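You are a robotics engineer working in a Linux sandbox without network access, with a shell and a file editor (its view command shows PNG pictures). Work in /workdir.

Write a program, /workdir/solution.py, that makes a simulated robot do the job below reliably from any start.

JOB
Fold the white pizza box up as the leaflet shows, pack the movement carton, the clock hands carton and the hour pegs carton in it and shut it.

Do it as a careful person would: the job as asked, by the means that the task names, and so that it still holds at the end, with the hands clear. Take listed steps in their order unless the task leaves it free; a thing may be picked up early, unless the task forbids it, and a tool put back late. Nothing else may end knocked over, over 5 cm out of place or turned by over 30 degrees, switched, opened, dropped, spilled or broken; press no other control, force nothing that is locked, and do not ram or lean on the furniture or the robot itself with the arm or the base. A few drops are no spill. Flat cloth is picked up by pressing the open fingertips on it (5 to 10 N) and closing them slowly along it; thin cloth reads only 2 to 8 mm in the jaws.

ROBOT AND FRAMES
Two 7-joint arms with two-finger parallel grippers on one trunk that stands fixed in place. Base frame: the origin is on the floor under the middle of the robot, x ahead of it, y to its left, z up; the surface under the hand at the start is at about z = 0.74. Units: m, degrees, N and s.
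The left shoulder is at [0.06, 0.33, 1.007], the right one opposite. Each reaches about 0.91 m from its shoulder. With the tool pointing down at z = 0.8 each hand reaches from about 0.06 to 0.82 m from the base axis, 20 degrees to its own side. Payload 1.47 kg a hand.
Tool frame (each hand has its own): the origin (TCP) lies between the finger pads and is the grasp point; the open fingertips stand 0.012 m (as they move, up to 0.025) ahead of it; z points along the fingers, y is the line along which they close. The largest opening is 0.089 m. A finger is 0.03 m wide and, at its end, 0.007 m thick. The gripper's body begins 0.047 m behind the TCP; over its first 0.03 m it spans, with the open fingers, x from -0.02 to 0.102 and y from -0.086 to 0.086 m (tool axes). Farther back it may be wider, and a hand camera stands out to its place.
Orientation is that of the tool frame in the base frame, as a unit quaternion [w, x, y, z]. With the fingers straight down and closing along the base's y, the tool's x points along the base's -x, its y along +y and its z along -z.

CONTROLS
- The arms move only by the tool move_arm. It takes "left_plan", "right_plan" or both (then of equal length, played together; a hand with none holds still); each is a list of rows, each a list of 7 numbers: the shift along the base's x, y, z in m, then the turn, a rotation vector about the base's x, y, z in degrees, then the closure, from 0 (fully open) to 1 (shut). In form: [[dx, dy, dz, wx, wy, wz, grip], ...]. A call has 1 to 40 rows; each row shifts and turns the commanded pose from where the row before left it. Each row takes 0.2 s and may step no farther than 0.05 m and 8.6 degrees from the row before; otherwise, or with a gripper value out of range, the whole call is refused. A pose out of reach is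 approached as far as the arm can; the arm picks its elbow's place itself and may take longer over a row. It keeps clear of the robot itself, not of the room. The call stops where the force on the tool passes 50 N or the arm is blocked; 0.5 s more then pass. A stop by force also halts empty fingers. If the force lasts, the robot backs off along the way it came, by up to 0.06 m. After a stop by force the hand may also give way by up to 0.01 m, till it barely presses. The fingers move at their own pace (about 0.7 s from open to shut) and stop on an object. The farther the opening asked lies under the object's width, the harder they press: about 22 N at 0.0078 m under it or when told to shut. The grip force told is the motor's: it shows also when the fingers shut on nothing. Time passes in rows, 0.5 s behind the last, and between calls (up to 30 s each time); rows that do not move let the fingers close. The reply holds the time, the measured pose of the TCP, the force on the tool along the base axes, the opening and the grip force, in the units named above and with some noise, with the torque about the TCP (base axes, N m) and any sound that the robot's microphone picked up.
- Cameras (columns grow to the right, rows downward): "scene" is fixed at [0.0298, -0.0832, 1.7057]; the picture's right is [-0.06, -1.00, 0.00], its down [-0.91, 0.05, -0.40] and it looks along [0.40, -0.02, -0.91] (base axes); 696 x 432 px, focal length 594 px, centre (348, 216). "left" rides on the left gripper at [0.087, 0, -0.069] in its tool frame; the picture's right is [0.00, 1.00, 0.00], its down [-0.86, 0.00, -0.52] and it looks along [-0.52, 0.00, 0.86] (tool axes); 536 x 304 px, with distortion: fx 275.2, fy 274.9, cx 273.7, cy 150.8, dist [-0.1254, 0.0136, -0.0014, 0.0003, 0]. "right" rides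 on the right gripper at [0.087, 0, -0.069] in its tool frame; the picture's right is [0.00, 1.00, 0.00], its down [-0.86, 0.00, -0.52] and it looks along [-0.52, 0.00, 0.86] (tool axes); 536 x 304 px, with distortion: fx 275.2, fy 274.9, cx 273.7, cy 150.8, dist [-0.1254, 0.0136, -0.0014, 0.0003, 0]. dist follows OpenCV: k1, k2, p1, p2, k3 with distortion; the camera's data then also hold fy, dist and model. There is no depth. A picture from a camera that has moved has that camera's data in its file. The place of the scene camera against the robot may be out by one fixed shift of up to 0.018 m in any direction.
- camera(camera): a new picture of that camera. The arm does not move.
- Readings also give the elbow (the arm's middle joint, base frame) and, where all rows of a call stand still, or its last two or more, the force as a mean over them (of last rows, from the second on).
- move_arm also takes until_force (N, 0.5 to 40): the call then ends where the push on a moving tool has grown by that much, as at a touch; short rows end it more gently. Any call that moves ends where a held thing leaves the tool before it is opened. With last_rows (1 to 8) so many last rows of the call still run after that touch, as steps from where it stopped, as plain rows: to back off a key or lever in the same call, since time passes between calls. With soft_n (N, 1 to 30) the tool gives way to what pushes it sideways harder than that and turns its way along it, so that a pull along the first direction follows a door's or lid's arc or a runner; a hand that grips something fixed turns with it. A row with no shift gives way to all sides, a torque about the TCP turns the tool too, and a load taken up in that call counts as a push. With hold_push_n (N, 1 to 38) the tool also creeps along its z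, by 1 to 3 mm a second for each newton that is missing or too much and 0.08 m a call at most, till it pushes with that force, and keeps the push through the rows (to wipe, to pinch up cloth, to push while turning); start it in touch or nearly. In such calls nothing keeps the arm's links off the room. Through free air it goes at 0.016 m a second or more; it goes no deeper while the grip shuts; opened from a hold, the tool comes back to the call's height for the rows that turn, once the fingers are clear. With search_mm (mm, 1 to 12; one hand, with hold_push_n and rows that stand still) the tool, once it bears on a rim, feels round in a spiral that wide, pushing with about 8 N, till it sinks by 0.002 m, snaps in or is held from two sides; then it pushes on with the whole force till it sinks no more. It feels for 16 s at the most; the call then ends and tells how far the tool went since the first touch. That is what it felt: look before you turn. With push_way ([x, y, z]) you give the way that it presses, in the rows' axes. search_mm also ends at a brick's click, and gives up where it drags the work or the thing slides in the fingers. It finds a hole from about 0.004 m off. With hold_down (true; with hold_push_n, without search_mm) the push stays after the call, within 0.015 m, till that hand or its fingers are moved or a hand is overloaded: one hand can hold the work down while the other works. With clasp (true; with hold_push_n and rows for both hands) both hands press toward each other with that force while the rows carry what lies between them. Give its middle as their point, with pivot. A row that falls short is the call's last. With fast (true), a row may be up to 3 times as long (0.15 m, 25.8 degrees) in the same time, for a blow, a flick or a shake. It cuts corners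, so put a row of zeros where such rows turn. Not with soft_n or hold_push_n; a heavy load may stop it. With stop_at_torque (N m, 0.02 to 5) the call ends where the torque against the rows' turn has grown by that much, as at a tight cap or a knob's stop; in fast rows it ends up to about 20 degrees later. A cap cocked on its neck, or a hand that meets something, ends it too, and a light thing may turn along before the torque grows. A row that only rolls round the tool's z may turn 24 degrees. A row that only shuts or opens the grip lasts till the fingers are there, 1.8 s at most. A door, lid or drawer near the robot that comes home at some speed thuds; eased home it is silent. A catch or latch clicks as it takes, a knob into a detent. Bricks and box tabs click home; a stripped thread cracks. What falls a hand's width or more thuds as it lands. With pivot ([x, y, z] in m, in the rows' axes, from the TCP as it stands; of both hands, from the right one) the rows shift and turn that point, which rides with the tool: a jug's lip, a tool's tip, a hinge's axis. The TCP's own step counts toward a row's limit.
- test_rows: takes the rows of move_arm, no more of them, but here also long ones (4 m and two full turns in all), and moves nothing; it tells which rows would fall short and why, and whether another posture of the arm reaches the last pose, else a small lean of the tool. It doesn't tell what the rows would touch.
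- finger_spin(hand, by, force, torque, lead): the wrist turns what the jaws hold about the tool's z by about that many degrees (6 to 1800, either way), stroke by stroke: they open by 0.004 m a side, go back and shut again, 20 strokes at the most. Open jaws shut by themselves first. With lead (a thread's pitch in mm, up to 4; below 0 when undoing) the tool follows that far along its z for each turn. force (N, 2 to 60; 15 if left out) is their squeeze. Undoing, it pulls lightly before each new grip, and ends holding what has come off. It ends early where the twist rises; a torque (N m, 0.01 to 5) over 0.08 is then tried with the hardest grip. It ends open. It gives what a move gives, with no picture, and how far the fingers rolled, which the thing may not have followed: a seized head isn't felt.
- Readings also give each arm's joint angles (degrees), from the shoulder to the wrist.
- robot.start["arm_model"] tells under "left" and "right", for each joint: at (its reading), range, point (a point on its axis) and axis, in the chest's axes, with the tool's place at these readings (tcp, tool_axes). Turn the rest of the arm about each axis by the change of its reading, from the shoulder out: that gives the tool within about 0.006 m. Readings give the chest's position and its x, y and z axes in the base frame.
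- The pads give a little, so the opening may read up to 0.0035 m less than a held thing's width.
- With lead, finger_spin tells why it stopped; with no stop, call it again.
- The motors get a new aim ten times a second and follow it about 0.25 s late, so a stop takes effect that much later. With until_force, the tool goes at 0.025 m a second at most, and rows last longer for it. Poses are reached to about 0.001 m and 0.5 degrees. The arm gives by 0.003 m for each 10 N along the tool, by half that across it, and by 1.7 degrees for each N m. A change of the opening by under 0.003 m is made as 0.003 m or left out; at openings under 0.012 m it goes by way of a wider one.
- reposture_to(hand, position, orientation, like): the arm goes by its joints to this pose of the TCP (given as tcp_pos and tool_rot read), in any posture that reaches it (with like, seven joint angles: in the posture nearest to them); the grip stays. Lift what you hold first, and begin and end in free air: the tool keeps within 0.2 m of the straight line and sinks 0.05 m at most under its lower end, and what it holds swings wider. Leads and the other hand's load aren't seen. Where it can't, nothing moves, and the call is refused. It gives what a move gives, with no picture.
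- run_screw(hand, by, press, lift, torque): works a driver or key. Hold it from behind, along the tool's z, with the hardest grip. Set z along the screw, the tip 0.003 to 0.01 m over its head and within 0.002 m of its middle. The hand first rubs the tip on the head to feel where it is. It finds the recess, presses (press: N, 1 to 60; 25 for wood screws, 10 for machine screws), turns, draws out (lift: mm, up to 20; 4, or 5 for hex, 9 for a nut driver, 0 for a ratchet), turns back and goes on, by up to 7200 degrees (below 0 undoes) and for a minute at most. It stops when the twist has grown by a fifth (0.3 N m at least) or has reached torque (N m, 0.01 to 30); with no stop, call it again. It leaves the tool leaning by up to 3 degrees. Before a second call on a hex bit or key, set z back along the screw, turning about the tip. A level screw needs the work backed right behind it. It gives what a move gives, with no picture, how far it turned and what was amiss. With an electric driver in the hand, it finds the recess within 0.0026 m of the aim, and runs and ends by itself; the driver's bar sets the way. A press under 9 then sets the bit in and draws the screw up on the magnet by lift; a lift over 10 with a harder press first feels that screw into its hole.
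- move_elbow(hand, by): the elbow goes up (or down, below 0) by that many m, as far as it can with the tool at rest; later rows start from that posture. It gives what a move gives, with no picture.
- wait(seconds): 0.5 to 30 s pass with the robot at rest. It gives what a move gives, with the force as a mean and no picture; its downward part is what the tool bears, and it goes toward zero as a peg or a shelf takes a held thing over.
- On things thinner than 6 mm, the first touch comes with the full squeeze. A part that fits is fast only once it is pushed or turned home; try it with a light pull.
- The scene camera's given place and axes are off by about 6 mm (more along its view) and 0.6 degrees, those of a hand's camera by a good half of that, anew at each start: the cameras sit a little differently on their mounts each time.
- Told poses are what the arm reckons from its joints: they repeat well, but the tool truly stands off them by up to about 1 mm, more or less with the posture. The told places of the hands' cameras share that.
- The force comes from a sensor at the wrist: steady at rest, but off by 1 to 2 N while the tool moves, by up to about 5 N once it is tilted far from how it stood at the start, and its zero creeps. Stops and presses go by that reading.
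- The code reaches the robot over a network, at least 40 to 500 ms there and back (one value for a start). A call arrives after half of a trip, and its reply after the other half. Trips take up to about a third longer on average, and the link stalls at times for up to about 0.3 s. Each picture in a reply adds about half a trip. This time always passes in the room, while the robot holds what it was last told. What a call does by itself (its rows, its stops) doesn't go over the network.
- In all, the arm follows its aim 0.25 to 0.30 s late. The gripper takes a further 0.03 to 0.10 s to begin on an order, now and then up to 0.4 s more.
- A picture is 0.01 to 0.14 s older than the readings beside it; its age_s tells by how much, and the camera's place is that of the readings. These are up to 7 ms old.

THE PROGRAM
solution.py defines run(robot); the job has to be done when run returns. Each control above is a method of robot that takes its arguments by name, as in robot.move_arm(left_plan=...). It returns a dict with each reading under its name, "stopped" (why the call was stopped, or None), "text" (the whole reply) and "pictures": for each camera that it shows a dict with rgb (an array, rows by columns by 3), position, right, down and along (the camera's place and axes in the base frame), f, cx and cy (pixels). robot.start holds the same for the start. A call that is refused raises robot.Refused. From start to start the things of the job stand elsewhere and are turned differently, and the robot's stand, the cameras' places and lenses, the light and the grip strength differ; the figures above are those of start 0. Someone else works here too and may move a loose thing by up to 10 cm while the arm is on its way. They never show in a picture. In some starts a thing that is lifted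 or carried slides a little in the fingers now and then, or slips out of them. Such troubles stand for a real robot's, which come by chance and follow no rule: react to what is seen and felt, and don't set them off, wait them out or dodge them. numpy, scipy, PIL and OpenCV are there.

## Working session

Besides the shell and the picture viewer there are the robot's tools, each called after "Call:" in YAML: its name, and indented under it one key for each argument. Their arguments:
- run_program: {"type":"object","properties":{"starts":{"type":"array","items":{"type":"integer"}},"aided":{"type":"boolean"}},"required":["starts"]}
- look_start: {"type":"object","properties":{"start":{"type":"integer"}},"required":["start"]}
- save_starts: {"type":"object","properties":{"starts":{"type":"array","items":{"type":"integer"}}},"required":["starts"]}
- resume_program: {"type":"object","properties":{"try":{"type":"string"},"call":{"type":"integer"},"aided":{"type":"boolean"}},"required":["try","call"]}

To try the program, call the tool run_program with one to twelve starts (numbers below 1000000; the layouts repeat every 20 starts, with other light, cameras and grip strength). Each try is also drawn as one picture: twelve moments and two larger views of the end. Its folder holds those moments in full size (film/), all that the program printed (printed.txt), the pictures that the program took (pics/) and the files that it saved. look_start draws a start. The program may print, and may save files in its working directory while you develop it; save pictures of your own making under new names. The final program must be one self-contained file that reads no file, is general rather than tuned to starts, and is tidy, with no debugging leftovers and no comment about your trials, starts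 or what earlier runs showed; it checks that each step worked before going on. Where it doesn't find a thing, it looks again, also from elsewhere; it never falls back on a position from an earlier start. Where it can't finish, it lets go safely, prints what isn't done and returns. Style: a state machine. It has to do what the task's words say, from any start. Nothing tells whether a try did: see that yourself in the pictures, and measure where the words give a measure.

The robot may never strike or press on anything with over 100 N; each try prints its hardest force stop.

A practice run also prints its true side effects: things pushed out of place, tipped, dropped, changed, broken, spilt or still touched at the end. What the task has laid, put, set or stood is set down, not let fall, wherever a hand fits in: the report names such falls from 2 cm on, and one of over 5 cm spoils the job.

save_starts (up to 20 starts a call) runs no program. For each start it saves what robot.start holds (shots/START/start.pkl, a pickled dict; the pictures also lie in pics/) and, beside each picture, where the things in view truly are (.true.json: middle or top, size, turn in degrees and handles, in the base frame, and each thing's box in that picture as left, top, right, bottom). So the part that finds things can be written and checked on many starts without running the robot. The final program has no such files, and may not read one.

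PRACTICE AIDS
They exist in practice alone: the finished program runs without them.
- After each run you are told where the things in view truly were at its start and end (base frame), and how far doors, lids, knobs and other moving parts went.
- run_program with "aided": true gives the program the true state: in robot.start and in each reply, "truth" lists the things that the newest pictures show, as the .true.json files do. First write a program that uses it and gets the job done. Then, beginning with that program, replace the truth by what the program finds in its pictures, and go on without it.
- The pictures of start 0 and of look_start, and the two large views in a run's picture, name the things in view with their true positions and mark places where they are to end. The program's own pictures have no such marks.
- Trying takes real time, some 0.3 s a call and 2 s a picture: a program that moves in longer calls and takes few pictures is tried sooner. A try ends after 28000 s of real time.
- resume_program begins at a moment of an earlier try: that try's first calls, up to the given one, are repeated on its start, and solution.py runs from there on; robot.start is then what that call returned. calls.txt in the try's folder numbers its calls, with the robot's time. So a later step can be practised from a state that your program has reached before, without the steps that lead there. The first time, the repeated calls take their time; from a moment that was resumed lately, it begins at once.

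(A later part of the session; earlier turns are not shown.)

```bash
cd /workdir; cat src/h_folds.py
```

```text
# ---------------------------------------------------------------- folding motions, in box axes
#
# A flap is taken off the table by the pad of one open finger: the pad's corner presses on the
# cut edge, rolls it up by friction, and the other corner is twisted under it. `side` (1 or -1)
# says at which end of the crease the hand's camera is.

FINGER_HALF, FINGER_THICK = 15, 7
SET_SHARE = 0.64  # the share of a further bend that a crease keeps
Scoop = namedtuple("Scoop", "force down opening lean twist roll back")
FLAP_SCOOP = Scoop(force=9, down=4.5, opening=FULL_OPENING, lean=3.5, twist=5, roll=7, back=3)
STRIP_SCOOP = Scoop(force=7, down=1, opening=62, lean=8, twist=8, roll=11, back=4)


def pad_at(spot, axes, opening, way, corner=0):
    """The end of the pad of the finger that stands toward way, at a spot."""
    return Pose.of_tip(spot, axes, opening, (corner, np.sign(axes[:, 1] @ way) * opening / 2, 0))


def back_at(spot, axes, way, offset=FINGER_THICK):
    """The end of the shut fingers' back that faces way, at a spot."""
    return Pose.of_tip(spot, axes, 0, (0, np.sign(axes[:, 1] @ way) * offset, 0))


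def press_at(spot, axes):
    """The shut fingers over a spot, with their lowest edge at its height."""
    return Pose.of_tip(spot, axes, 0).shifted(Z * (abs(axes[2]) @ (FINGER_HALF, FINGER_THICK, 0)))


class Flap(namedtuple("Flap", "hinge out length side")):
    """A part of the blank that lies on the table beyond a crease, and how the hand meets it."""

    @property
    def crease(self):
        return np.cross(Z, self.out)

    def along(self, angle):
        return self.out * cos(angle) + Z * sin(angle)

    def underside(self, angle, reach):
        return self.hinge + HALF_CARD * (Z + self.along(angle - 90)) + reach * self.along(angle)

    def axes(self, lean, twist=0, roll=0):
        return turn(Z, twist) @ turn(self.out, roll) @ tool_axes(self.side * self.crease, self.out, lean)

    def corner(self, which, opening):
        return self.side * vec(which * FINGER_HALF, opening / 2, 0)

    def contact(self, angle, lean, overlap):
        """Where the fingertips are when they bear on the flap, overlapping it by so much."""
        if angle < 90 - lean:
            return self.underside(angle, self.length) + overlap * self.axes(lean)[:, 2]
        return self.underside(angle, self.length - overlap)

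    def ready_pose(self, scoop):
        spot = self.hinge + FINGER_HALF * self.crease + (self.length + 5) * self.out
        return Pose.of_tip(spot, self.axes(scoop.lean, scoop.twist), scoop.opening, self.corner(1, scoop.opening))

    def under_pose(self, edge, scoop, lean, depth, share):
        """The pad's leading corner under an edge; share is how much of the roll is left."""
        axes = self.axes(lean, -scoop.back * share, scoop.roll * share)
        return Pose.of_tip(edge + depth * axes[:, 2] - FINGER_HALF * self.crease, axes, scoop.opening,
                           self.corner(-1, scoop.opening))

    def arc_pose(self, angle, lean=12):
        overlap = ramp(angle, (36, 90 - lean), (6, 11))
        opening = ramp(angle, (70, 115), (FLAP_SCOOP.opening, 27))
        return pad_at(self.contact(angle, lean, overlap), self.axes(lean), opening, self.out)

    def press_pose(self, angle):
        return back_at(self.contact(angle, 0, 8), self.axes(0), -self.out)

    def pressed_angle(self, hand):
        tip = hand.pose.tip((0, -self.side * FINGER_THICK, 0)) - self.hinge - HALF_CARD * Z
        out, up = tip @ self.out, tip[2]
        return math.degrees(math.atan2(up, out) + math.asin(HALF_CARD / math.hypot(up, out))) % 360


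def get_under(hand, flap, scoop, path):
    """Scoop the flap's edge off the table and lead it along the path, pushing on it."""
    ready, push = flap.ready_pose(scoop), -scoop.force * flap.out
    first, second = flap.corner(1, scoop.opening), flap.corner(-1, scoop.opening)
    hand.move([ready.shifted(62 * Z)])
    hand.lower_to(ready.shifted(5 * Z))
    hand.touch_down(ready, force=2, step=2)
    sunk = hand.aim.shifted(-Z * max(0, hand.give(scoop.down * Z - push)[2]))
    hand.move([sunk] * 6, push=push)
    rolls, twists = np.linspace(0, 1, round(scoop.roll / 1.8) + 1)[1:], np.linspace(0, 1, scoop.back + 1)[1:]
    aim = hand.aim
    hand.move([aim.turned(turn(flap.out, scoop.roll * s), second).shifted(Z * s * scoop.roll / 22)
               for s in rolls], push=push)
    aim = hand.aim
    hand.move([aim.turned(turn(Z, -(scoop.twist + scoop.back) * s), first) for s in twists], push=push)
    hand.move(path, start=path[0], push=push)
    if hand.force @ flap.out < 2 or abs((hand.pose.tcp - path[-1].tcp) @ flap.out) > 9:
        raise Trouble("the edge slipped off the finger")


def lift_flap(hand, flap, scoop, top):
    """Take a flat flap off the table and bend it up to top degrees."""
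    first = math.degrees(3.2 / flap.length)
    get_under(hand, flap, scoop, [
        flap.under_pose(flap.underside(angle, flap.length), scoop, ramp(angle, (first, 22), (scoop.lean, 12)),
                        ramp(angle, (first, 36), (3, 6)), ramp(angle, (first, 30), (1, 0)))
        for angle in np.linspace(first, 36, 11)])
    hand.move([flap.arc_pose(angle).shifted(hand.give(ramp(angle, (36, 125), (6, 4.5)) * flap.along(angle + 90)))
               for angle in np.linspace(36, top, 10)[1:]])
    hand.job.call("wait", seconds=1)
    hand.shift(15 * flap.out + 45 * Z)


def overbend(hand, flap, goal, most):
    """Bend a raised flap on to goal degrees, with at most so much force, and let it spring back."""
    hand.move([raised(flap.press_pose(15), 75)])
    hand.lower_to(flap.press_pose(15))
    hand.move([flap.press_pose(angle) for angle in np.linspace(15, min(135, goal), 9)[1:]])
    for _ in range(7):
        angle = flap.pressed_angle(hand)
        if angle > goal - 1.5 or hand.force[2] > most:
            break
        hand.shift(flap.press_pose(min(goal + 1, angle + 9)).tcp - hand.pose.tcp, step=3)
    inward = flap.along(flap.pressed_angle(hand) + 90)
    if hand.force @ inward < -7:
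        hand.move([hand.pose.shifted(hand.give(7 * inward)).opened(0)])
    hand.job.call("wait", seconds=4)
    reached = flap.pressed_angle(hand)
    hand.move([flap.press_pose(angle) for angle in np.linspace(reached, min(reached, 85), 6)[1:]])
    hand.shift(45 * Z)
    return reached


class Ear(namedtuple("Ear", "across end camera")):
    """An ear of a standing side: across points to that side, end to the ear."""

    def pose(self, angle):
        """The shut fingers behind the ear. At first they lean away from the side, so as not to push
        it over; then they rise, to carry the ear over the floor's slots."""
        along = self.end * cos(angle) - self.across * sin(angle)
        inward = -self.across * cos(angle) - self.end * sin(angle)
        axes = tool_axes(self.camera, self.across, ramp(angle, (45, 90), (12, 0)))
        depth = FINGER_HALF * abs(inward @ axes[:, 0]) + FINGER_THICK * abs(inward @ axes[:, 1]) + HALF_CARD
        spot = 96.5 * self.across + 88 * self.end + 36 * along - depth * inward
        return press_at(spot + Z * ramp(angle, (50, 115), (6, 23)), axes)


def turn_ear_in(hand, ear, start, top):
    hand.move([withdrawn(ear.pose(start), 62)])
    hand.lower_to(ear.pose(start))
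    if hand.move([ear.pose(angle) for angle in np.linspace(start, top, 16)[1:]], until_force=12):
        raise Trouble("the ear is caught")
    hand.job.call("wait", seconds=3)
    hand.move([ear.pose(angle) for angle in np.linspace(top, 70, 5)[1:]] + [raised(ear.pose(70), 75)])


class Strip(Flap):
    """The front wall, its top and the inner wall. `wall` is the front wall's angle, `knee` the
    sum of the two folds at its top."""

    def inner_wall(self, wall, top, knee, reach):
        return (self.hinge + HALF_CARD * (Z + self.along(wall + knee - 90)) + 49 * self.along(wall)
                + 7.1 * self.along(wall + top) + reach * self.along(wall + knee))

    def end(self, wall, knee, back=0):
        return self.inner_wall(wall, knee - min(knee / 2, 12), knee, 45 - back)

    def knee_pose(self, wall, knee, lean, overlap):
        axes = self.axes(lean)
        spot = self.end(wall, knee) + overlap * axes[:, 2] if wall + knee < 90 - lean else self.end(wall, knee, overlap)
        return pad_at(spot, axes, STRIP_SCOOP.opening, Y)

    def curl_pose(self, wall, knee, reach=36):
        top, lean = min(knee - 10, 90), ramp(knee, (110, 170), (0, -12))
        spot = (self.inner_wall(wall, top, knee, reach) if wall + knee > 90
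                else self.inner_wall(wall, top, knee, 45) - 9 * Z)
        return back_at(spot, self.axes(lean), -Y, ramp(wall + knee + lean, (176, 184), (7, -7)))

    def wall_pose(self, wall, opening):
        overlap = ramp(wall, (50, 89), (8, 5))
        return pad_at(self._replace(length=49).contact(wall, 15, overlap), self.axes(15), opening, Y)

    def jaw_pose(self, knee, lean, most_top=82):
        """One pad behind the upright front wall, the other on the inner wall."""
        axes = self.axes(lean)
        spot, across = self.inner_wall(90, min(0.65 * knee, most_top), knee, 36), self.side * axes[:, 1]
        opening = (93.3 - spot[1]) / across[1] if lean >= 0 else (vec(0, 93.3, 50) - spot) @ across
        return pad_at(spot, axes, opening, -Y)


def crease_strip(hand, strip, scoop):
    """Take the flat strip off the table so that the folds at the wall's top give first."""
    get_under(hand, strip, scoop, [
        strip.under_pose(strip.end(11 - 10 * s, 14 - 8 * s), scoop, 5 + 3 * s, 6 - 1.5 * s, s)
        for s in np.linspace(1, 0, 7)])
    stations = np.array([(11, 14, 5, 6), (16, 25, 2, 6), (20, 37, 0, 6), (23, 50, -3, 7),
                         (32, 65, -3, 10), (55, 55, 0, 12), (88, 48, 0, 12)], float)
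    hand.move([strip.knee_pose(*between) for a, b in zip(stations, stations[1:])
               for between in np.linspace(a, b, 4)[1:]])
    hand.job.call("wait", seconds=1.5)
    hand.move([strip.knee_pose(wall, knee, 0, 12) for wall, knee in ((75, 40), (60, 30), (45, 22))])
    hand.shift(vec(0, 20, 40))


def curl_strip(hand, strip):
    """Push the front wall up against the ears and curl the inner wall over them. Pressing close
    to the wall first makes its top fold rather than the weaker crease beyond."""
    def over(y, height):
        return Pose.of_tip((0, y, height), strip.axes(0), 0)

    hand.move([over(175, 130), over(175, 65)])
    hand.move([strip.curl_pose(wall, ramp(wall, (40, 80), (25, 42)), ramp(wall, (55, 89), (36, 22)))
               for wall in np.linspace(42, 89, 8)])
    hand.move([over(76, height) for height in np.linspace(70, 48, 12)])
    hand.job.call("wait", seconds=2)
    hand.move([over(*spot) for spot in ((76, 53), (69, 53), (62, 52), (54, 49), (46, 46))])
    hand.move([strip.curl_pose(89, knee) for knee in np.linspace(105, 174, 15)])
    hand.job.call("wait", seconds=3)
    hand.shift(vec(0, -18, 4))
    hand.shift(90 * Z)


def roll_strip(hand, strip):
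    """Stand the curled strip up and squeeze the inner wall down past the floor."""
    hand.move([strip.wall_pose(38, 67).shifted(70 * Z), strip.wall_pose(38, 67)])
    hand.move([strip.wall_pose(wall, 67) for wall in np.linspace(46, 89, 8)]
              + [strip.wall_pose(89, opening) for opening in (59, 52, 46, 46)])
    hand.move([strip.jaw_pose(knee, ramp(knee, (90, 125, 155), (15, 5, -12))) for knee in np.linspace(90, 155, 17)[1:]])
    hand.move([strip.jaw_pose(165, -12, 72)] * 3)
    pinch = strip.jaw_pose(180, -12, 72).opened(0)
    hand.move([pinch] * 3)
    hand.job.call("wait", seconds=1.5)
    hand.move([pinch.shifted(-6 * Z)] * 2)
    hand.move([pinch.shifted(-3 * Z).opened(max(36, hand.now.opening + 16))] * 2)
    hand.shift(vec(0, -5, 80))


def lock_strip(hand, strip, spots):
    """Pinch the doubled wall at its foot and press it home at some spots along it. Gives how
    thick it was and how high it stands at most."""
    def astride(height, opening):
        return Pose.of_tip((0, 88.5, height), strip.axes(-4), opening)

    hand.move([astride(70, 31)])
    hand.lower_to(astride(9, 31))
    hand.move([astride(9, 0)] * 4)
    thickness, heights = hand.now.opening, []
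    hand.move([astride(9, 31)] * 2)
    hand.shift(70 * Z)
    for x in spots:
        hand.move([Pose.of_tip((x, 85, height), strip.axes(0), 0) for height in (80, 80, 80, 64)])
        hand.touch_down(Pose.of_tip((x, 85, 55), strip.axes(0), 0))
        hand.press(28, 8)
        heights.append(hand.pose.tip()[2])
        hand.shift(45 * Z)
    return thickness, max(heights)


# The lid. `back` is the back wall's angle, `lid` and `flap` those of the next two creases, and
# `lift` the lid's angle to the table while both back creases give.

LID_LENGTH = 174.8
FRONT_VIEW = Pose.of_tip((0, 190, 180), tool_axes(X, Y, 20), 50)


def lid_way(angle):
    return vec(0, -cos(angle), sin(angle))


def lid_point(back, lid, reach, outside=HALF_CARD):
    return (vec(0, -91.6, HALF_CARD) + 49.1 * lid_way(back) + reach * lid_way(back + lid)
            + outside * lid_way(back + lid - 90))


def flap_point(back, lid, flap, reach):
    angle = back + lid + flap
    return lid_point(back, lid, 173.3, 0) + reach * lid_way(angle) + HALF_CARD * lid_way(angle - 90)


def back_and_lid(lift):
    lid = max(min(0.43 * lift, 14), lift - 90)
    return lift - lid, lid


def hook_pose(camera, lift, flap, lean=None):
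    """The outer pad under the half raised flap."""
    lean = ramp(lift, (0, 35), (32, 5)) if lean is None else lean
    return pad_at(flap_point(*back_and_lid(lift), flap + 5, 19), tool_axes(camera, -Y, lean), 60, -Y)


def shove_pose(back, lid, lean, overlap):
    """The shut fingers' narrow side behind the lid's free edge."""
    axes = tool_axes(-Y, -Y, lean)
    spot = (lid_point(back, lid, LID_LENGTH) + overlap * axes[:, 2] if back + lid < 90 - lean
            else lid_point(back, lid, LID_LENGTH - overlap))
    return Pose.of_tip(spot, axes, 0, (-FINGER_HALF, 0, 0))


def raise_pose(lift):
    return shove_pose(*back_and_lid(lift), ramp(lift, (40, 90), (42, 30)), ramp(lift, (20, 70, 127), (16, 20, 25)))


def lower_pose(lid):
    return shove_pose(90, lid, 32, LID_LENGTH - 90 / sin(lid))


def stop_pose(y, z):
    """Open fingers as a stop behind the back wall."""
    return Pose.of_tip((0, y, z), tool_axes(-Y, -Y, 12), 80, (-FINGER_HALF, 0, 0))


def tuck_pose(camera, lid, flap, opening=56):
    """One pad on the flap, the other finger on the lid."""
    spot = flap_point(90, lid, flap, 24)
    spans = spot - np.array([lid_point(90, lid, reach) for reach in np.linspace(60, 170, 221)])
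    span = spans[abs(np.linalg.norm(spans, axis=1) - opening).argmin()]
    lean = min(-12, math.degrees(math.atan2(span[2], span[1])))
    return pad_at(spot, tool_axes(camera, -Y, lean), opening, Y)


def catch_pose(camera, flap):
    return pad_at(flap_point(90, 68, flap, 24), tool_axes(camera, -Y, -15), 50, Y)


def hook_lid(hand, camera, flap):
    """Lift the flat lid by its flap till the back creases give, and let it down again. The flap is
    bent a little further on the way, for its spring to keep it from sliding off the pad."""
    under = hook_pose(camera, 0, flap)
    hand.move([under.shifted(vec(0, -18, 70))])
    hand.lower_to(under.shifted(-18 * Y))
    hand.move([under], step=6)
    hand.move([hook_pose(camera, lift, flap + min(lift, 10)) for lift in np.linspace(0, 100, 22)[1:]])
    hand.job.call("wait", seconds=3)
    hand.move([hook_pose(camera, lift, flap, 5) for lift in np.linspace(100, 40, 8)[1:]])
    hand.shift(60 * Z)
    hand.shift(-130 * Y)
```

```bash
cd /workdir; sed -n 1,300p src/i_job.py
```

```text
# ---------------------------------------------------------------- both hands at the box

class Job:
    """The robot, and all that is believed about the things on the table."""

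    def __init__(self, robot):
        self.robot, self.reply = robot, robot.start
        self.box = self.around = None
        self.guesses = self.possible = []
        self.cartons, self.packed, self.failed_grips = {}, [], []
        self.lost = False
        self.tries = 1
        self.clicks = 0
        self.hands = [Hand(self, "left"), Hand(self, "right")]
        self.planner = Planner(self)

    def call(self, method, **arguments):
        self.reply = getattr(self.robot, method)(**arguments)
        self.clicks += str(self.reply.get("heard")).count("click")
        return self.reply

    def rest_pose(self, hand):
        return Pose.of_tip((330, 500 * hand.side, 220), tool_axes(heading(32 * hand.side)), 0)

    def fly(self, goals):
        goals = {hand: goal for hand, goal in goals.items() if not hand.is_near(goal)}
        for hand, poses in self.planner.routes(goals):
            hand.play(poses, step=48, swing=8.4)
            hand.raise_elbow()

    def high_views(self):
        views, y = [], (160, 210, 270)[self.tries % 3]
        for x, lean in ((340, 20), (380, 0), (430, -20)):
            self.fly({hand: Pose.of_tip((x, y * hand.side, 310), tool_axes(heading(190 * hand.side), X, lean), 0)
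                      for hand in self.hands})
            views += [hand.view() for hand in self.hands]
        return views

    def view_pose(self, hand, spot, camera):
        """A pose over a spot in the world, or as near as the arm gets; camera counts from the
        arm's own direction."""
        bearing, far = hand.bearing(spot), np.clip(np.linalg.norm((spot - hand.shoulder)[:2]), 300, 640)
        tip = (*(hand.shoulder + far * heading(bearing))[:2], spot[2])
        return Pose.of_tip(tip, tool_axes(heading(bearing + camera)), 0)

    def expect(self, guesses):
        """Name the ways in which creases may stand after the work that now begins."""
        self.guesses = self.possible = guesses

    def read(self, views):
        """Bring the belief about the box up to date. Guesses are kept till views decide them."""
        box, lead = read_box(views, self.box, self.guesses)
        self.lost = box is None
        if self.lost:
            raise Trouble("the box is not where it was")
        self.box, self.guesses = box, self.guesses if lead < 4 else []
        return views

    def look(self, *hands):
        return self.read([hand.view() for hand in hands])

    def inspect(self, hand):
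        """Look at the box; while creases stay in doubt, look at them from other sides too."""
        views, start = self.look(hand), hand.now
        for swing in (80, -80, 40, -40, 130, -130):
            if self.guesses and len(views) < 3:
                spot = self.box.outlines()[NAMES.index(next(iter(self.guesses[0])))].mean(0)
                camera = math.degrees(math.atan2(start.axes[1, 0], start.axes[0, 0])) + swing
                pose = Pose.of_tip((*spot[:2], max(spot[2] + 90, 140)), tool_axes(heading(camera)), hand.opening)
                if self.planner.clearance(hand, pose) > 5:
                    self.fly({hand: pose})
                    views = self.read(views + [hand.view()])
        self.guesses = []

    @property
    def unpacked(self):
        return [carton for carton in CARTONS if carton.name not in self.packed]

    def note_cartons(self, views):
        for carton in self.unpacked:
            sighting = find_carton(views, self.box, carton)
            if sighting:
                self.cartons[carton.name] = sighting

    def find_again(self):
        views = self.high_views()
        if read_box(views, self.box, self.guesses)[0] is None:
            self.box = find_box(views, self.box) or self.box
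        self.read(views)

    def slide_box(self, place):
        """Take the box by a side that stands, or press on it while none does, and slide it to a place."""
        sides = [(99 * out[0], y, 30) for side, out in SIDES for y in (-45, 0, 45) if self.box.angles[f"{side} side"] > 70]
        choices = [Choice(hand, [Pose.of_tip(spot, tool_axes(camera, Y, lean), 36 if sides else 80)], abs(lean) / 4, None)
                   for hand in self.hands for spot in sides or [(0, -60, 3), (0, -120, 3)]
                   for camera in (Y, -Y) for lean in (0, 20, -20)]
        margins = self.planner.margins_of(choices, np.array([self.box.place, place])).min(0)
        hand, (pose,), *_ = choices[np.argmax(margins.clip(max=AMPLE) - [c.cost for c in choices])]
        self.fly({other: self.rest_pose(other) for other in self.hands if other is not hand})
        self.fly({hand: withdrawn(pose).in_world(self.box.place)})
        self.look(hand)
        if sides:
            hand.move([withdrawn(pose, 65)])
            hand.lower_to(pose)
            hand.move([pose.opened(0)] * 4)
        else:
            hand.hold(pose, 10)
        start, change = hand.aim, place - self.box.place
        change[2] = wrap(change[2])
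        hand.play([start.in_world(self.box.place + share * change) for share in np.linspace(0, 1, 6)[1:]], step=10, swing=3)
        self.box = self.box.but(place=place)
        if sides:
            hand.move([hand.aim.opened(pose.opening)] * 3)
        hand.lift_off()
        self.look(hand)

    def is_free(self, pose, passing):
        """Whether a hand at a pose in box axes keeps off all that stands up, also while creases
        pass these angles."""
        balls = arm_balls(*pose, pose.tcp, pose.tcp)[:HAND]
        return all((self.box.but(angles, (0, 0, 0)).distance(balls) - RADII[:HAND]).min() > 8 for angles in [{}, *passing])

    def works(self, ways, poses_of):
        """Each hand with each way to do a piece of work."""
        return [Choice(hand, [raised(poses[0]), *poses], 0, way)
                for way in ways for poses in [poses_of(way)] for hand in self.hands]

    def holds(self, spots, passing):
        """Each way to hold the box down at one of the spots while creases pass these angles."""
        choices = []
        for (rank, spot), way, lean, side in itertools.product(enumerate(spots), range(0, 360, 30), (12, 24, 35), (1, -1)):
            pose = press_at((*spot, 3), tool_axes(heading(way + 90 * side), heading(way), lean))
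            if self.is_free(pose, passing):
                choices += [Choice(hand, [withdrawn(pose), pose], lean / 8 + rank / 2, None) for hand in self.hands]
        return choices

    def arrange(self, works, holds):
        """Plan a piece of work, and slide the box to where it can be done."""
        for _ in range(4):
            plan = self.planner.best(works, holds)
            if plan.margin < -15:
                break
            if plan.place is self.box.place:
                return plan
            self.slide_box(plan.place)
        raise Trouble("there is no room to work")

    def prepare(self, works, holds, force):
        """Hold the box down with one hand and bring the other over its work."""
        plan = self.arrange(works, holds)
        self.fly({choice.hand: choice.poses[0].in_world(self.box.place) for choice in (plan.hold, plan.work)})
        self.look(*self.hands)
        if np.linalg.norm((self.box.place - plan.place)[:2]) > 25:
            raise Trouble("the box has moved")
        plan.hold.hand.hold(plan.hold.poses[1], force)
        self.inspect(plan.work.hand)
        self.fly({plan.work.hand: plan.work.poses[0].in_world(self.box.place)})
        return plan.work.hand, plan.work.detail

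    def let_go(self):
        for hand in self.hands:
            if hand.holding:
                hand.lift_off()

    def back_off(self):
        """Take both hands off the work, the holding one last. One that is hemmed in goes again."""
        for hand in 2 * sorted(self.hands, key=lambda hand: hand.holding):
            try:
                hand.retreat()
            except (Trouble, self.robot.Refused) as trouble:
                print(f"backing off: {trouble}")


# ---------------------------------------------------------------- the steps
#
# Each step does its work, looks at the result and says whether it is good. It may be entered
# again at any time, and then goes on from what it sees.

def spread(name, low, high):
    return [{name: angle} for angle in range(low, high + 1, 4)]


def survey(job):
    """Find the blank and all around it, and calibrate the hand cameras on the blank's outline."""
    job.box = job.around = None
    for hand in job.hands:
        hand.mount[:] = 0
    high = job.high_views()
    job.box = find_box(high)
    if job.box is None:
        return False
    job.around, low = Surroundings(high, job.box), []
    for camera in (100, 0, -100):
        job.fly({hand: job.view_pose(hand, to_world(job.box.place, vec(0, y, 150)), camera * hand.side)
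                 for hand, y in zip(job.hands, (120, -240))})
        low += [hand.view() for hand in job.hands]
    views = high + low
    job.box = fit_box(views, job.box, {}, (14, 10, 7, 4, 2.5, 2.5), mounts=[hand.mount for hand in job.hands])
    job.around = Surroundings(high, job.box)
    job.note_cartons(views)
    return all(share_seen(group, job.box) > 0.55 for group in (high, low[0::2], low[1::2]))


def raise_flap(job, name, hinge, out, length, spots, goal, most):
    """Crease a side, a wing or the lid's flap till it rests at about the goal angle."""
    def poses(flap):
        return [flap.ready_pose(FLAP_SCOOP), flap.arc_pose(50), flap.arc_pose(100), flap.press_pose(15),
                flap.press_pose(150 if most else 80)]

    def check():
        hand.move([raised(flap.press_pose(15))])
        job.inspect(hand)
        job.fly({hand: raised(flap.press_pose(15)).in_world(job.box.place)})

    ears = EARS.get(name, ())
    guesses = [guess | dict.fromkeys(ears, bend) for guess in spread(name, 0, 120) for bend in ((0, -18, -35) if ears else (0,))]
    hand, flap = job.prepare(job.works([Flap(hinge, out, length, side) for side in (1, -1)], poses),
                             job.holds(spots, [{name: angle} for angle in (60, 100, 125, 155)]), 30)
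    bent = 100
    if job.box.angles[name] < 25:
        job.expect(guesses)
        lift_flap(hand, flap, FLAP_SCOOP._replace(force=7 + 1.5 * min(job.tries, 4)), bent)
        check()
    for _ in range(3):
        if not 25 < job.box.angles[name] < goal - 4:
            break
        job.expect(guesses)
        bent = overbend(hand, flap, min(bent + (goal - job.box.angles[name]) / SET_SHARE, 168), most)
        check()
    return job.box.angles[name] > goal - 7


def raise_side(job, side, out):
    spots = [(x * out[0], y) for y in (0, 35, -35) for x in (0, -20, -40)]
    return raise_flap(job, f"{side} side", 96.5 * out, out, 49.1, spots, 86, 30)


def raise_wing(job, side, out):
    spots = [(x * out[0], y) for y in (-215, -180) for x in (-35, 0)]
    return raise_flap(job, f"{side} wing", 92 * out - 247 * Y, out, 39.4, spots, 95, 15)


def raise_lid_flap(job):
    return raise_flap(job, "flap", -314 * Y, -Y, 40, [(0, -200), (0, -175), (0, -155)], 45, 15)


def fold_ear(job, name, across, end):
    side = PANELS[name].parent
    spots = [(x * across[0], y * end[1]) for x, y in ((0, -20), (0, -50), (-40, -50))]
    hand, ear = job.prepare(
        job.works([Ear(across, end, camera) for camera in (X, Y, -X, -Y)],
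                  lambda ear: [ear.pose(angle) for angle in (-55, 20, 90, 155)]),
        job.holds(spots, [{name: angle} for angle in (90, 125, 155)]), 18)
    if job.box.angles[name] < 78:
        job.expect([guess | {side: job.box.angles[side] - sag} for guess in spread(name, -38, 120) for sag in (0, 6)])
        turn_ear_in(hand, ear, job.box.angles[name] - 28, min(150 + 5 * job.tries, 165))
        hand.move([raised(ear.pose(45))])
        job.inspect(hand)
    return job.box.angles[name] > 74


def strip_guesses():
    """How the strip may lie: flat, creased, curled, caught on the floor or locked."""
    def strip(wall, top, inner):
        return {"front wall": wall, "wall top": top, "inner wall": inner}

    squared = {f"{side} {part}": 89.5 for side, _ in SIDES for part in ("side", "front ear")}
    return ([strip(0, 0, 0), strip(89.5, 90, 90) | squared, strip(89.5, 76, 103) | squared]
            + [strip(wall, top, 2) for wall in range(10, 51, 5) for top in (12, 21, 30, 39)]
            + [strip(wall, *knee) for wall in (44, 50, 56) for knee in ((54, 28), (54, 42), (50, 60), (35, 65))])


def fold_front_wall(job):
    """Raise the front wall, roll the inner wall over the ears and lock its two tabs in the floor."""
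    def poses(strip):
        return [strip.ready_pose(STRIP_SCOOP), strip.knee_pose(88, 48, 0, 12), strip.curl_pose(89, 174).shifted(-15 * Y),
                strip.wall_pose(46, 67), strip.jaw_pose(90, 15), strip.jaw_pose(180, -12, 72)]

    def wall():
        return job.box.angles["front wall"]

    def check():
        over = Pose.of_tip((0, 130, 150), strip.axes(0), hand.opening)
        hand.move([over])
        job.inspect(hand)
        job.fly({hand: over.in_world(job.box.place)})

    hand, strip = job.prepare(job.works([Strip(91.5 * Y, Y, 101.1, side) for side in (-1, 1)], poses),
                              job.holds([(0, -55), (35, -50), (-35, -50)], []), 30)
    if wall() < 25:
        job.expect(strip_guesses())
        crease_strip(hand, strip, STRIP_SCOOP._replace(force=5 + 2 * min(job.tries, 4)))
        check()
    if 25 <= wall() < 75:
        job.expect(strip_guesses())
        curl_strip(hand, strip)
        roll_strip(hand, strip)
        check()
    if wall() < 75:
        return False
```

```bash
cd /workdir; sed -n 301,600p src/i_job.py; cat dev/hook.py
```

```text
    job.expect(strip_guesses())
    thickness, height = lock_strip(hand, strip, (0,) if job.tries == 1 else (0, 45, -45))
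    check()
    return thickness < 13 and height < 52.5 and wall() > 85 and (job.clicks >= 2 or job.tries > 2)


Pick = namedtuple("Pick", "carton hand place width spare")


def grip_pose(place, height, opening):
    return Pose.of_tip((*place[:2], height), tool_axes(heading(place[2])), min(opening, FULL_OPENING))


def finger_room(job, carton, pose):
    """How far the fingers at a pose in world axes keep from the walls and from the other cartons."""
    points = np.array([pose.tip((x, side * (pose.opening / 2 + out), -8))
                       for x in (-15, -5, 5, 15) for out in (0, 8) for side in (1, -1)])
    gaps = [job.box.distance(points).min() - HALF_CARD]
    for other in CARTONS:
        if other is not carton and other.name in job.cartons:
            place, _, size, _ = job.cartons[other.name]
            local = to_local(other.spot, to_local(job.box.place, points)) if other.name in job.packed else to_local(place, points)
            gaps.append((abs(local) - size / 2)[:, :2].max(1).min())
    return min(gaps)


def symmetry(carton):
    return 90 if carton.size[0] == carton.size[1] else 180


def packings(job):
    """Ways to pack the first carton in the list that the fingers can get down beside."""
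    judged = []
    for (rank, carton), quarter, spare, hand in itertools.product(enumerate(job.unpacked), range(4), (16, 7), job.hands):
        place, floor, size, _ = job.cartons[carton.name]
        pick = Pick(carton, hand, place + 90 * quarter * Z, size[1 - quarter % 2], spare)
        if pick.width < FULL_OPENING - 10:
            over, down = (grip_pose(pick.place, height, pick.width + spare) for height in (HOVER, floor + 5))
            failures = sum(np.linalg.norm(wrap(pick.place - failed, 180)) < 8 for failed in job.failed_grips)
            cost = (12 * max(3 - finger_room(job, carton, down), 0) - min(job.planner.reach(hand, [over, down]), AMPLE)
                    - spare + 10 * pick.width / size[1] + 40 * rank + 25 * failures)
            judged.append((cost, 90 * quarter, pick))
    judged.sort(key=lambda entry: entry[0])
    least, _, first = judged[0]
    carton, choices = first.carton, {}
    for cost, turned, pick in judged:
        for angle in range(turned % symmetry(carton), 360, symmetry(carton)):
            if pick.carton is carton and cost < least + 30:
                poses = [grip_pose(carton.spot + angle * Z, height, pick.width - 3) for height in (HOVER, 5.5)]
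                choices.setdefault((pick.hand, angle), Choice(pick.hand, poses, cost - least, pick))
    return list(choices.values())


def sight(job, carton, views, *floor):
    """Where the views show a carton. If they do not, it has to be searched for."""
    job.cartons[carton.name] = find_carton(views, job.box, carton, *floor)
    if job.cartons[carton.name] is None:
        del job.cartons[carton.name]
        raise Trouble(f"the {carton.name} is not in view")
    return job.cartons[carton.name]


def take_carton(job, pick):
    """Look at the carton, feel for what it lies on, look once more and grip it. Gives the pose of that grip."""
    def follow(views, *floor):
        change = sight(job, carton, views, *floor).place - place
        change[2] = wrap(change[2], 90)
        if np.linalg.norm(change) > 18:
            raise Trouble(f"the {carton.name} has moved")
        return place + change

    carton, hand, place, width, spare = pick
    job.fly({hand: grip_pose(place, HOVER, width + spare)})
    views = [hand.view()]
    job.note_cartons(views)
    place = follow(views)
    _, floor, size, _ = job.cartons[carton.name]
    hand.play([grip_pose(place, height, width + spare) for height in (HOVER, max(floor + size[2] + 25, 60))])
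    hand.play([grip_pose(place, floor - 14, width + spare)], step=4, until_force=3)
    if hand.now.tip()[2] > floor + 7:
        job.failed_grips.append(place)
        hand.retreat()
        sight(job, carton, [hand.view()])
        raise Trouble(f"the fingers did not get down beside the {carton.name}")
    floor = hand.now.tip()[2]
    grip = grip_pose(follow([hand.view()], floor, 1.5), floor + 2.5, width - 3)
    hand.play([grip.opened(hand.opening)] + [grip] * 4)
    del job.cartons[carton.name]
    if not hand.grips(width):
        raise Trouble(f"the fingers missed the {carton.name}")
    return grip


def carry(job, pick, goal):
    """Take the held carton just over the box's walls to a pose in world axes, allow for how it
    lies in the fingers, and lower it till it rests on something. True if that is about the goal."""
    hand = pick.hand
    other = next(other for other in job.hands if other is not hand)
    hand.play(job.planner.route(hand, hand.world_aim(), hand.roll(), raised(goal, 68), other.balls(), 68)[1], carrying=True)
    held = find_carton([hand.view()], job.box, pick.carton, 65, 4)
    if held and held.floor > 45:
        along = goal.axes[:, 0]
        goal = goal.shifted(along * np.clip((hand.now.tip() - held.place * (1, 1, 0)) @ along, -25, 25))
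        hand.play([raised(goal, 68)], carrying=True)
    if not hand.play([goal.shifted(15 * Z)], step=8, until_force=3, carrying=True) or hand.reading("force")[2] < 1:
        hand.play([goal.shifted(-7 * Z)], step=3, until_force=2, carrying=True)
    return hand.now.tip()[2] < goal.tip()[2] + 13


def pack(job):
    """Take the next carton from where it lies and set it down at its spot in the box."""
    if any(carton.name not in job.cartons for carton in job.unpacked):
        job.note_cartons(job.read(job.high_views()))
    if any(carton.name not in job.cartons for carton in job.unpacked):
        raise Trouble("a carton is not in view")
    plan = job.arrange(packings(job), [])
    pick = carton, hand, _, width, _ = plan.work.detail
    job.fly({other: job.rest_pose(other) for other in job.hands if other is not hand})
    job.fly({hand: plan.work.poses[0].opened(0).in_world(job.box.place)})
    job.look(hand)
    grip = take_carton(job, pick)
    try:
        placed = carry(job, pick, plan.work.poses[1].in_world(job.box.place))
    except Trouble:
        if not hand.grips(width):
            raise
        placed = False
    if not placed:
        carry(job, pick, grip)
    hand.move([hand.aim.opened(width + 12)] * 3)
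    hand.move([raised(hand.aim)])
    place = sight(job, carton, job.look(hand) if placed else [hand.view()], 3).place
    off = to_local(carton.spot, to_local(job.box.place, place * (1, 1, 0)))
    if abs(off[0]) < 9 and abs(off[1]) < 6 and abs(wrap(place[2] - job.box.place[2] - carton.spot[2], symmetry(carton))) < 8:
        job.packed.append(carton.name)
    return carton.name in job.packed


def floor_holds(job, lift):
    """Ways for the left hand to hold the packed box down by its floor, between the cartons, while the lid rises."""
    poses = [press_at((-20, y, 3), tool_axes(heading(camera), Y, lean))
             for y in (0, 15, 30) for lean in (12, 18, 24, 30) for camera in range(30, 151, 15)]
    return [Choice(job.hands[0], [withdrawn(pose), pose], 0, None) for pose in poses
            if job.is_free(pose, [dict(zip(("back wall", "lid"), back_and_lid(lift)))])]


def lid_guesses(job):
    """How the lid may stand: sprung back, held over the box, or with its flap tucked in."""
    flap = min(job.box.angles["flap"], 66)
    return [{"lid": lid, "back wall": back, "flap": bent} for back, lid, bent in (
        [(back, lid, flap) for back in range(0, 61, 2) for lid in range(0, back + 1, 12)]
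        + [(90, lid, flap) for lid in range(24, 77, 4)] + [(87, lid, 89) for lid in (78, 83, 88, 93)])]


def lid_lift(job):
    return job.box.angles["back wall"] + job.box.angles["lid"]


def crease_back_wall(job):
    flap = job.box.angles["flap"]
    works = job.works((X, -X), lambda camera: [hook_pose(camera, lift, flap) for lift in (0, 35, 70, 100)])
    hand, camera = job.prepare(works, floor_holds(job, 100), 18)
    if lid_lift(job) < 15:
        job.expect(lid_guesses(job))
        hook_lid(hand, camera, flap)
        job.inspect(hand)
    return lid_lift(job) > 15


def tuck_lid_in(job):
    """One hand pushes the lid over and then backs the box; the other tucks the flap in."""
    def check(angles):
        job.box, job.guesses = job.box.but(angles), job.possible
        job.look(front)
        if abs(lid_lift(job) - angles["back wall"] - angles["lid"]) > 12:
            raise Trouble("the lid did not follow the hand")

    front, back = job.hands
    behind, ready = (Pose.of_tip((0, y, z), tool_axes(-Y, -Y, lean), 0) for y, z, lean in ((-340, 220, 0), (-380, 170, 42)))
    job.prepare([Choice(back, [behind, ready, raise_pose(24), raise_pose(127), stop_pose(-94, 7)], 0, None)],
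                floor_holds(job, 127), 18)
    job.expect(lid_guesses(job))
    lift = lid_lift(job) - ramp(lid_lift(job), (30, 90), (8, 16))
    back.move([ready, shove_pose(*back_and_lid(lift), ramp(lift, (40, 90), (42, 30)), -25)])
    back.move([raise_pose(lift)], step=20)
    back.move([raise_pose(angle) for angle in np.linspace(lift, 127, 22)[1:]])
    front.move([withdrawn(front.aim, 75)], step=20)
    front.move(sweep(front.aim, FRONT_VIEW, 0))
    back.move([lower_pose(lid) for lid in np.linspace(37, 66, 12)[1:]], step=10)
    flap = job.box.angles["flap"]
    check({"back wall": 90, "lid": 66})
    back.move([lower_pose(66)], step=5)
    front.move([catch_pose(X, flap).shifted(25 * Z)])
    front.move([catch_pose(X, flap + 5)], step=6)
    back.shift(vec(0, -20, 20), step=10)
    back.move([stop_pose(-135, 80), stop_pose(-118, 8)])
    back.move([stop_pose(-94, 7)], step=5)
    stations = np.array([(68, flap + 3), (70.5, 78), (73, 100), (75, 120), (80, 118)])
    front.move([tuck_pose(X, *between) for a, b in zip(stations, stations[1:]) for between in np.linspace(a, b, 5)[1:]])
    front.shift(vec(0, 16, 3), step=4)
    front.shift(60 * Z, step=10)
    front.move([FRONT_VIEW])
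    check({"back wall": 87, "lid": 84, "flap": 89})
    back.shift(vec(0, -30, 20), step=10)
    back.move([raised(back.aim)])


def shut_lid(job):
    """Tuck the lid's flap in, press the lid home and see that it stays."""
    front = job.hands[0]
    if job.guesses:
        job.find_again()
    if lid_lift(job) < 165:
        tuck_lid_in(job)
    job.expect(lid_guesses(job))
    job.fly({front: Pose.of_tip((0, 58, 150), tool_axes(X), 0).in_world(job.box.place)})
    front.move([Pose.of_tip((0, 58, 90), tool_axes(X), 0)])
    front.move([Pose.of_tip((0, 60, 51.5), tool_axes(X), 0)], step=4, until_force=12)
    job.call("wait", seconds=3)
    front.shift(100 * Z, step=20)
    views = [front.view()]
    front.move([FRONT_VIEW])
    job.read(views + [front.view()])
    return lid_lift(job) > 176


def rest(job):
    job.fly({hand: job.rest_pose(hand) for hand in job.hands})
    return True


# ---------------------------------------------------------------- the state machine

State = namedtuple("State", "name step arguments")
SIDES, ENDS = (("near", -X), ("far", X)), (("front", Y), ("back", -Y))
STATES = [
    State("find the things", survey, ()),
    *(State(f"raise the {side} side", raise_side, (side, out)) for side, out in SIDES),
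    *(State(f"turn in the {side} {end} ear", fold_ear, (f"{side} {end} ear", across, way))
      for end, way in ENDS for side, across in SIDES),
    State("fold and lock the front wall", fold_front_wall, ()),
    *(State(f"raise the {side} wing", raise_wing, (side, out)) for side, out in SIDES),
    State("raise the lid's flap", raise_lid_flap, ()),
    *(State(f"pack the {nth} carton", pack, ()) for nth in ("first", "second", "third")),
    State("crease the back wall", crease_back_wall, ()),
    State("shut the lid", shut_lid, ()),
    State("take the hands away", rest, ()),
]
MOST_TRIES = 8


def attempt(job, state):
    """Run a state once. True if it reached its goal; either way the hands end off the box."""
    try:
        if job.lost:
            job.find_again()
        done = state.step(job, *state.arguments)
        job.let_go()
        return done
    except (Trouble, job.robot.Refused) as trouble:
        print(f"{state.name}: {trouble}")
        job.back_off()
        return False


def run(robot):
    job, index = Job(robot), 0
    while index < len(STATES) and job.tries <= MOST_TRIES:
        if attempt(job, STATES[index]):
            index, job.tries, job.planner.wariness = index + 1, 1, 0
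            job.expect([])
        else:
            job.tries, job.guesses = job.tries + 1, job.possible
    if index < len(STATES):
        print("Not done:", ", ".join(state.name for state in STATES[index:]))
    else:
        print("The box is folded, packed and shut.")


# ================================================================ DEV HOOK
import pickle, base64, time, traceback, zlib
np.set_printoptions(precision=1, suppress=True, linewidth=220)
_LOG=[]
def log(*a):
    if not _LOG: _LOG.append(open('log.txt','w'))
    _LOG[0].write(' '.join(str(x) for x in a)+'\n'); _LOG[0].flush()
_print=print
def print(*a): log('PRINT',*a); _print(*a)
def _name(n): return n.replace('white pizza box ','').replace('left','far').replace('right','near').replace('lid wing','wing').replace('lid flap','flap')
def _short(n): return ''.join(w[0] for w in n.split()) if ' ' in n and n!='far wing' else {'far wing':'fwi'}.get(n,n)
class Spy:
    def __init__(s,robot):
        s.r=robot; s.start=robot.start; s.Refused=robot.Refused; s.n=OPT.get('call',0); s.T={}; s.fresh={}; s.job=None; s.t=0; s.looks=0
        if 'left_tcp_pos' not in s.start: s.start={**s.start,**robot.wait(seconds=0.5)}; s.n+=1
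    def __getattr__(s,m):
        def f(**k):
            rep=getattr(s.r,m)(**k); s.n+=1
            for t in rep.get('truth') or []:
                s.T[_name(t['name'])]=t; s.fresh[_name(t['name'])]=t
            if m=='camera': return rep
            s.t=rep.get('time',s.t)
            job=s.job; job.reply=rep
            fr=[x.name for x in traceback.extract_stack()[:-1] if x.name not in('call','play','move','shift','f','_mv2')][-1]
            t=f"  [{s.n}] {s.t:.0f} {fr}"
            for h in job.hands:
                if h.name+'_plan' in k or (m!='move_arm' and h.now.tip()[2]<100):
                    p,F=(h.pose,h.force) if job.box else (h.now,h.reading('force'))
                    t+=f" {h.name[0]}{p.tip()} F{F} w{p.opening:.0f}"+(f" mean {np.linalg.norm(rep[h.name+'_mean force']):.0f}" if 'hold_push_n' in k and h.name+'_mean force' in rep else '')
            if m=='move_elbow':
                h=[h for h in job.hands if h.name==k['hand']][0]; t+=f" {h.name} elbow off {np.linalg.norm(arm_posture(h.shoulder,*h.now[:2])[1]-h.joints()[0][3]):.0f}"
            if rep.get('stopped'): t+=' STOP '+('touch' if 'as was asked' in rep['stopped'] else rep['stopped'][:200])
            for key in rep:
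                if 'heard' in key or 'reach' in key: t+=f' {key}={rep[key]}'
            if fr!='fly' or 'STOP' in t or 'reach' in t: log(t)
            return rep
        return f
def true_box(spy,belief):
    ang={n:float(spy.T[n]['now']) for n in NAMES[1:] if n in spy.T}
    b=Box((0,0,0),belief.angles|ang); ns=[n for n in NAMES[1:] if n in spy.fresh]
    if len(ns)<3: return None
    A=b.points(np.array([NAMES.index(n) for n in ns]),np.array([PANELS[n].hinge for n in ns]))[:,:2]
    B=np.array([spy.fresh[n]['pivot'][:2] for n in ns])*1000
    w=np.array([0.05 if 'wing' in n or 'ear' in n else 1 for n in ns])[:,None]
    am,bm=(A*w).sum(0)/w.sum(),(B*w).sum(0)/w.sum(); a,c=(A-am)*w,B-bm
    yaw=math.degrees(math.atan2((a[:,0]*c[:,1]-a[:,1]*c[:,0]).sum(),(a*c).sum()))
    return b.but(place=vec(*(bm-turn(Z,yaw)[:2,:2]@am),yaw))
_View=View.__init__
def _vi(self,picture,mount,balls,around=None):
    _View(self,picture,mount,balls,around); p=dict(picture); p['rgb']=cv2.imencode('.png',p['rgb'])[1]; self.raw=(p,mount,balls,around and around.leaflet,around and around.edge)
View.__init__=_vi
_view=Hand.view
def _hv(self):
    spy=self.job.robot
    if getattr(spy,'lastview',-9)!=spy.n: spy.fresh={}
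    v=_view(self); spy.lastview=spy.n; return v
Hand.view=_hv
_read=read_box
def report(spy,box,tb,names):
    d=box.place-tb.place
    return f"err {d[0]:.1f} {d[1]:.1f} {wrap(d[2]):.2f} "+' '.join(f"{_short(n)} {box.angles[n]:.0f}/{tb.angles[n]:.0f}" for n in NAMES[1:] if n in names or abs(box.angles[n]-tb.angles[n])>4)
def read_box(views,box,guesses):
    spy=SPY[0]; t=time.process_time(); got,lead=_read(views,box,guesses); names=guesses[0] if guesses else []; t=time.process_time()-t
    tb=true_box(spy,got or box) if spy.T else None
    pickle.dump(dict(views=[v.raw for v in views],box=(box.place,box.angles),guesses=guesses,true=tb and (tb.place,tb.angles),T=spy.fresh,got=got and (got.place,got.angles)),open(f'look_{spy.n:04d}.pkl','wb'))
    if got is None: log(f' LOOK {spy.n} FAILED')
    else: log(f' LOOK {spy.n} seen {share_seen(views,got):.2f}'+(f' lead {lead:.0f}' if guesses else '')+f' moved {got.place-box.place}',report(spy,got,tb,names) if tb else ' '.join(f"{_short(n)} {got.angles[n]:.0f}" for n in names))
    return (tb,99) if OPT.get('truth') and tb else (got,lead)
_fit=fit_box
def fit_box(views,box,*a,**k):
    r=_fit(views,box,*a,**k)
    if k.get('mounts'):
        spy=SPY[0]; pickle.dump(dict(views=[v.raw for v in views],box=(box.place,box.angles),T=spy.T),open(f'survey_{spy.n:04d}.pkl','wb'))
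        log(' SEEN',[tuple(int(x.sum()) for x in edge_tally([v],r,2.5))[::-1] for v in views])
    return r
_fc=find_carton
def find_carton(views,box,carton,*floors):
    s=_fc(views,box,carton,*floors); spy=SPY[0]; t=spy.T.get(carton.name)
    pickle.dump(dict(views=[v.raw for v in views],carton=carton.name,floors=floors,box=(box.place,box.angles),T=spy.fresh),open(f'carton_{spy.n:04d}.pkl','wb'))
    log(' CARTON',spy.n,carton.name[:5],s and f'{s.place.round()} floor {s.floor:.0f} h {s.size[2]:.0f} misfit {s.misfit:.1f}',t and f"true {np.array(t['centre'])*1000-TABLE} {t['yaw']} {t['tilt']}"); return s
_best=Planner.best
def _describe(c):
    if c is None: return '-'
    p=c.poses[-1]; z=p.axes[:,2]
    return f"{c.hand.name} cam{math.degrees(math.atan2(p.axes[1,0],p.axes[0,0])):.0f} lean{math.degrees(math.acos(min(1,-z[2]))):.0f}@{math.degrees(math.atan2(-z[1],-z[0])):.0f} {p.tip().round()}"
def _b(self,works,holds,*a,**k):
    t=time.process_time(); p=_best(self,works,holds,*a,**k)
    log(f" PLAN margin {p.margin:.0f} box {self.job.box.place}",'' if p.place is self.job.box.place else f'-> {p.place}','work',_describe(p.work),'hold',_describe(p.hold),f'{time.process_time()-t:.1f}s'); return p
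Planner.best=_b
SPY=[]
_init=Job.__init__
def _ji(self,robot):
    spy=Spy(robot); SPY.append(spy); spy.job=self; _init(self,spy)
    if OPT.get('state'):
        s=pickle.loads(zlib.decompress(base64.b64decode(OPT['state'])))
        self.box=Box(*s['box']); self.around=Surroundings.__new__(Surroundings); self.around.__dict__=s['around']; self.around.free=self.around.free.astype(np.float32)
        self.cartons={k:Sighting(*v) if len(v)==4 else Sighting(v[0],v[1],[c.size for c in CARTONS if c.name==k][0],v[2]) for k,v in s['cartons'].items()}; self.packed=s.get('packed',[]); spy.T=s['T']
        for h,m,o in zip(self.hands,s['mounts'],s['openings']): h.mount[:]=m; h.opening=o
        STATES[:]=STATES[s['index']:]
    if 'only' in OPT: STATES[:]=[x for x in STATES if _ALL.index(x.name) in (0,11,12,13)]
    if 'last' in OPT: STATES[:]=[x for x in STATES if _ALL.index(x.name)<=OPT['last']]
Job.__init__=_ji
_ALL=[s.name for s in STATES]
def save_state(job,index):
    a=dict(job.around.__dict__); a['free']=np.round(a['free'].clip(-4,120)).astype(np.int8)
    pickle.dump(dict(index=index,call=job.robot.n,time=job.robot.t,box=(job.box.place,job.box.angles),around=a,cartons={k:tuple(v) for k,v in job.cartons.items()},T=job.robot.T,packed=job.packed,
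                     mounts=[h.mount for h in job.hands],openings=[h.opening for h in job.hands],start={k:v for k,v in job.robot.start.items() if k not in('pictures','truth','text')}),open(f'state_{index:02d}.pkl','wb'))
_attempt=attempt
def attempt(job,state):
    i=_ALL.index(state.name); spy=job.robot
    log(f'STATE {i} {state.name} try {job.tries} call {spy.n} t {spy.t:.0f} {time.strftime("%H:%M:%S")}')
    try: ok=_attempt(job,state)
    except BaseException: log(traceback.format_exc()); raise
    if i==0 and job.box and job.around:
        tb=true_box(spy,job.box) if spy.T else None
        log(' SURVEY',job.box.place,tb and report(spy,job.box,tb,[]),'edge',job.around.edge,'leaflet',job.around.leaflet,*[h.mount for h in job.hands])
    if ok: save_state(job,i+1); log(' DONE',spy.n)
    else:
        log('FAILED',state.name)
        if job.tries>=OPT.get('tries',9): job.tries=99
    return ok

def peek(job,names,cams=('scene','left','right'),tag=''):
    spy=job.robot; spy.fresh={}
    for c in cams:
        spy.camera(camera=c)
        if all(n in spy.fresh for n in names): break
    log('   TRUE',tag,*(f"{_short(n)} {spy.fresh[n]['now']:.0f}" if n in spy.fresh else f'{_short(n)} ?' for n in names))
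def sync(job):
    spy=job.robot; spy.fresh={}
    for c in ('scene','left','right'): spy.camera(camera=c)
    job.box=true_box(spy,job.box) or job.box
STRIP=['front wall','wall top','inner wall','near side','far side','near front ear','far front ear']
```

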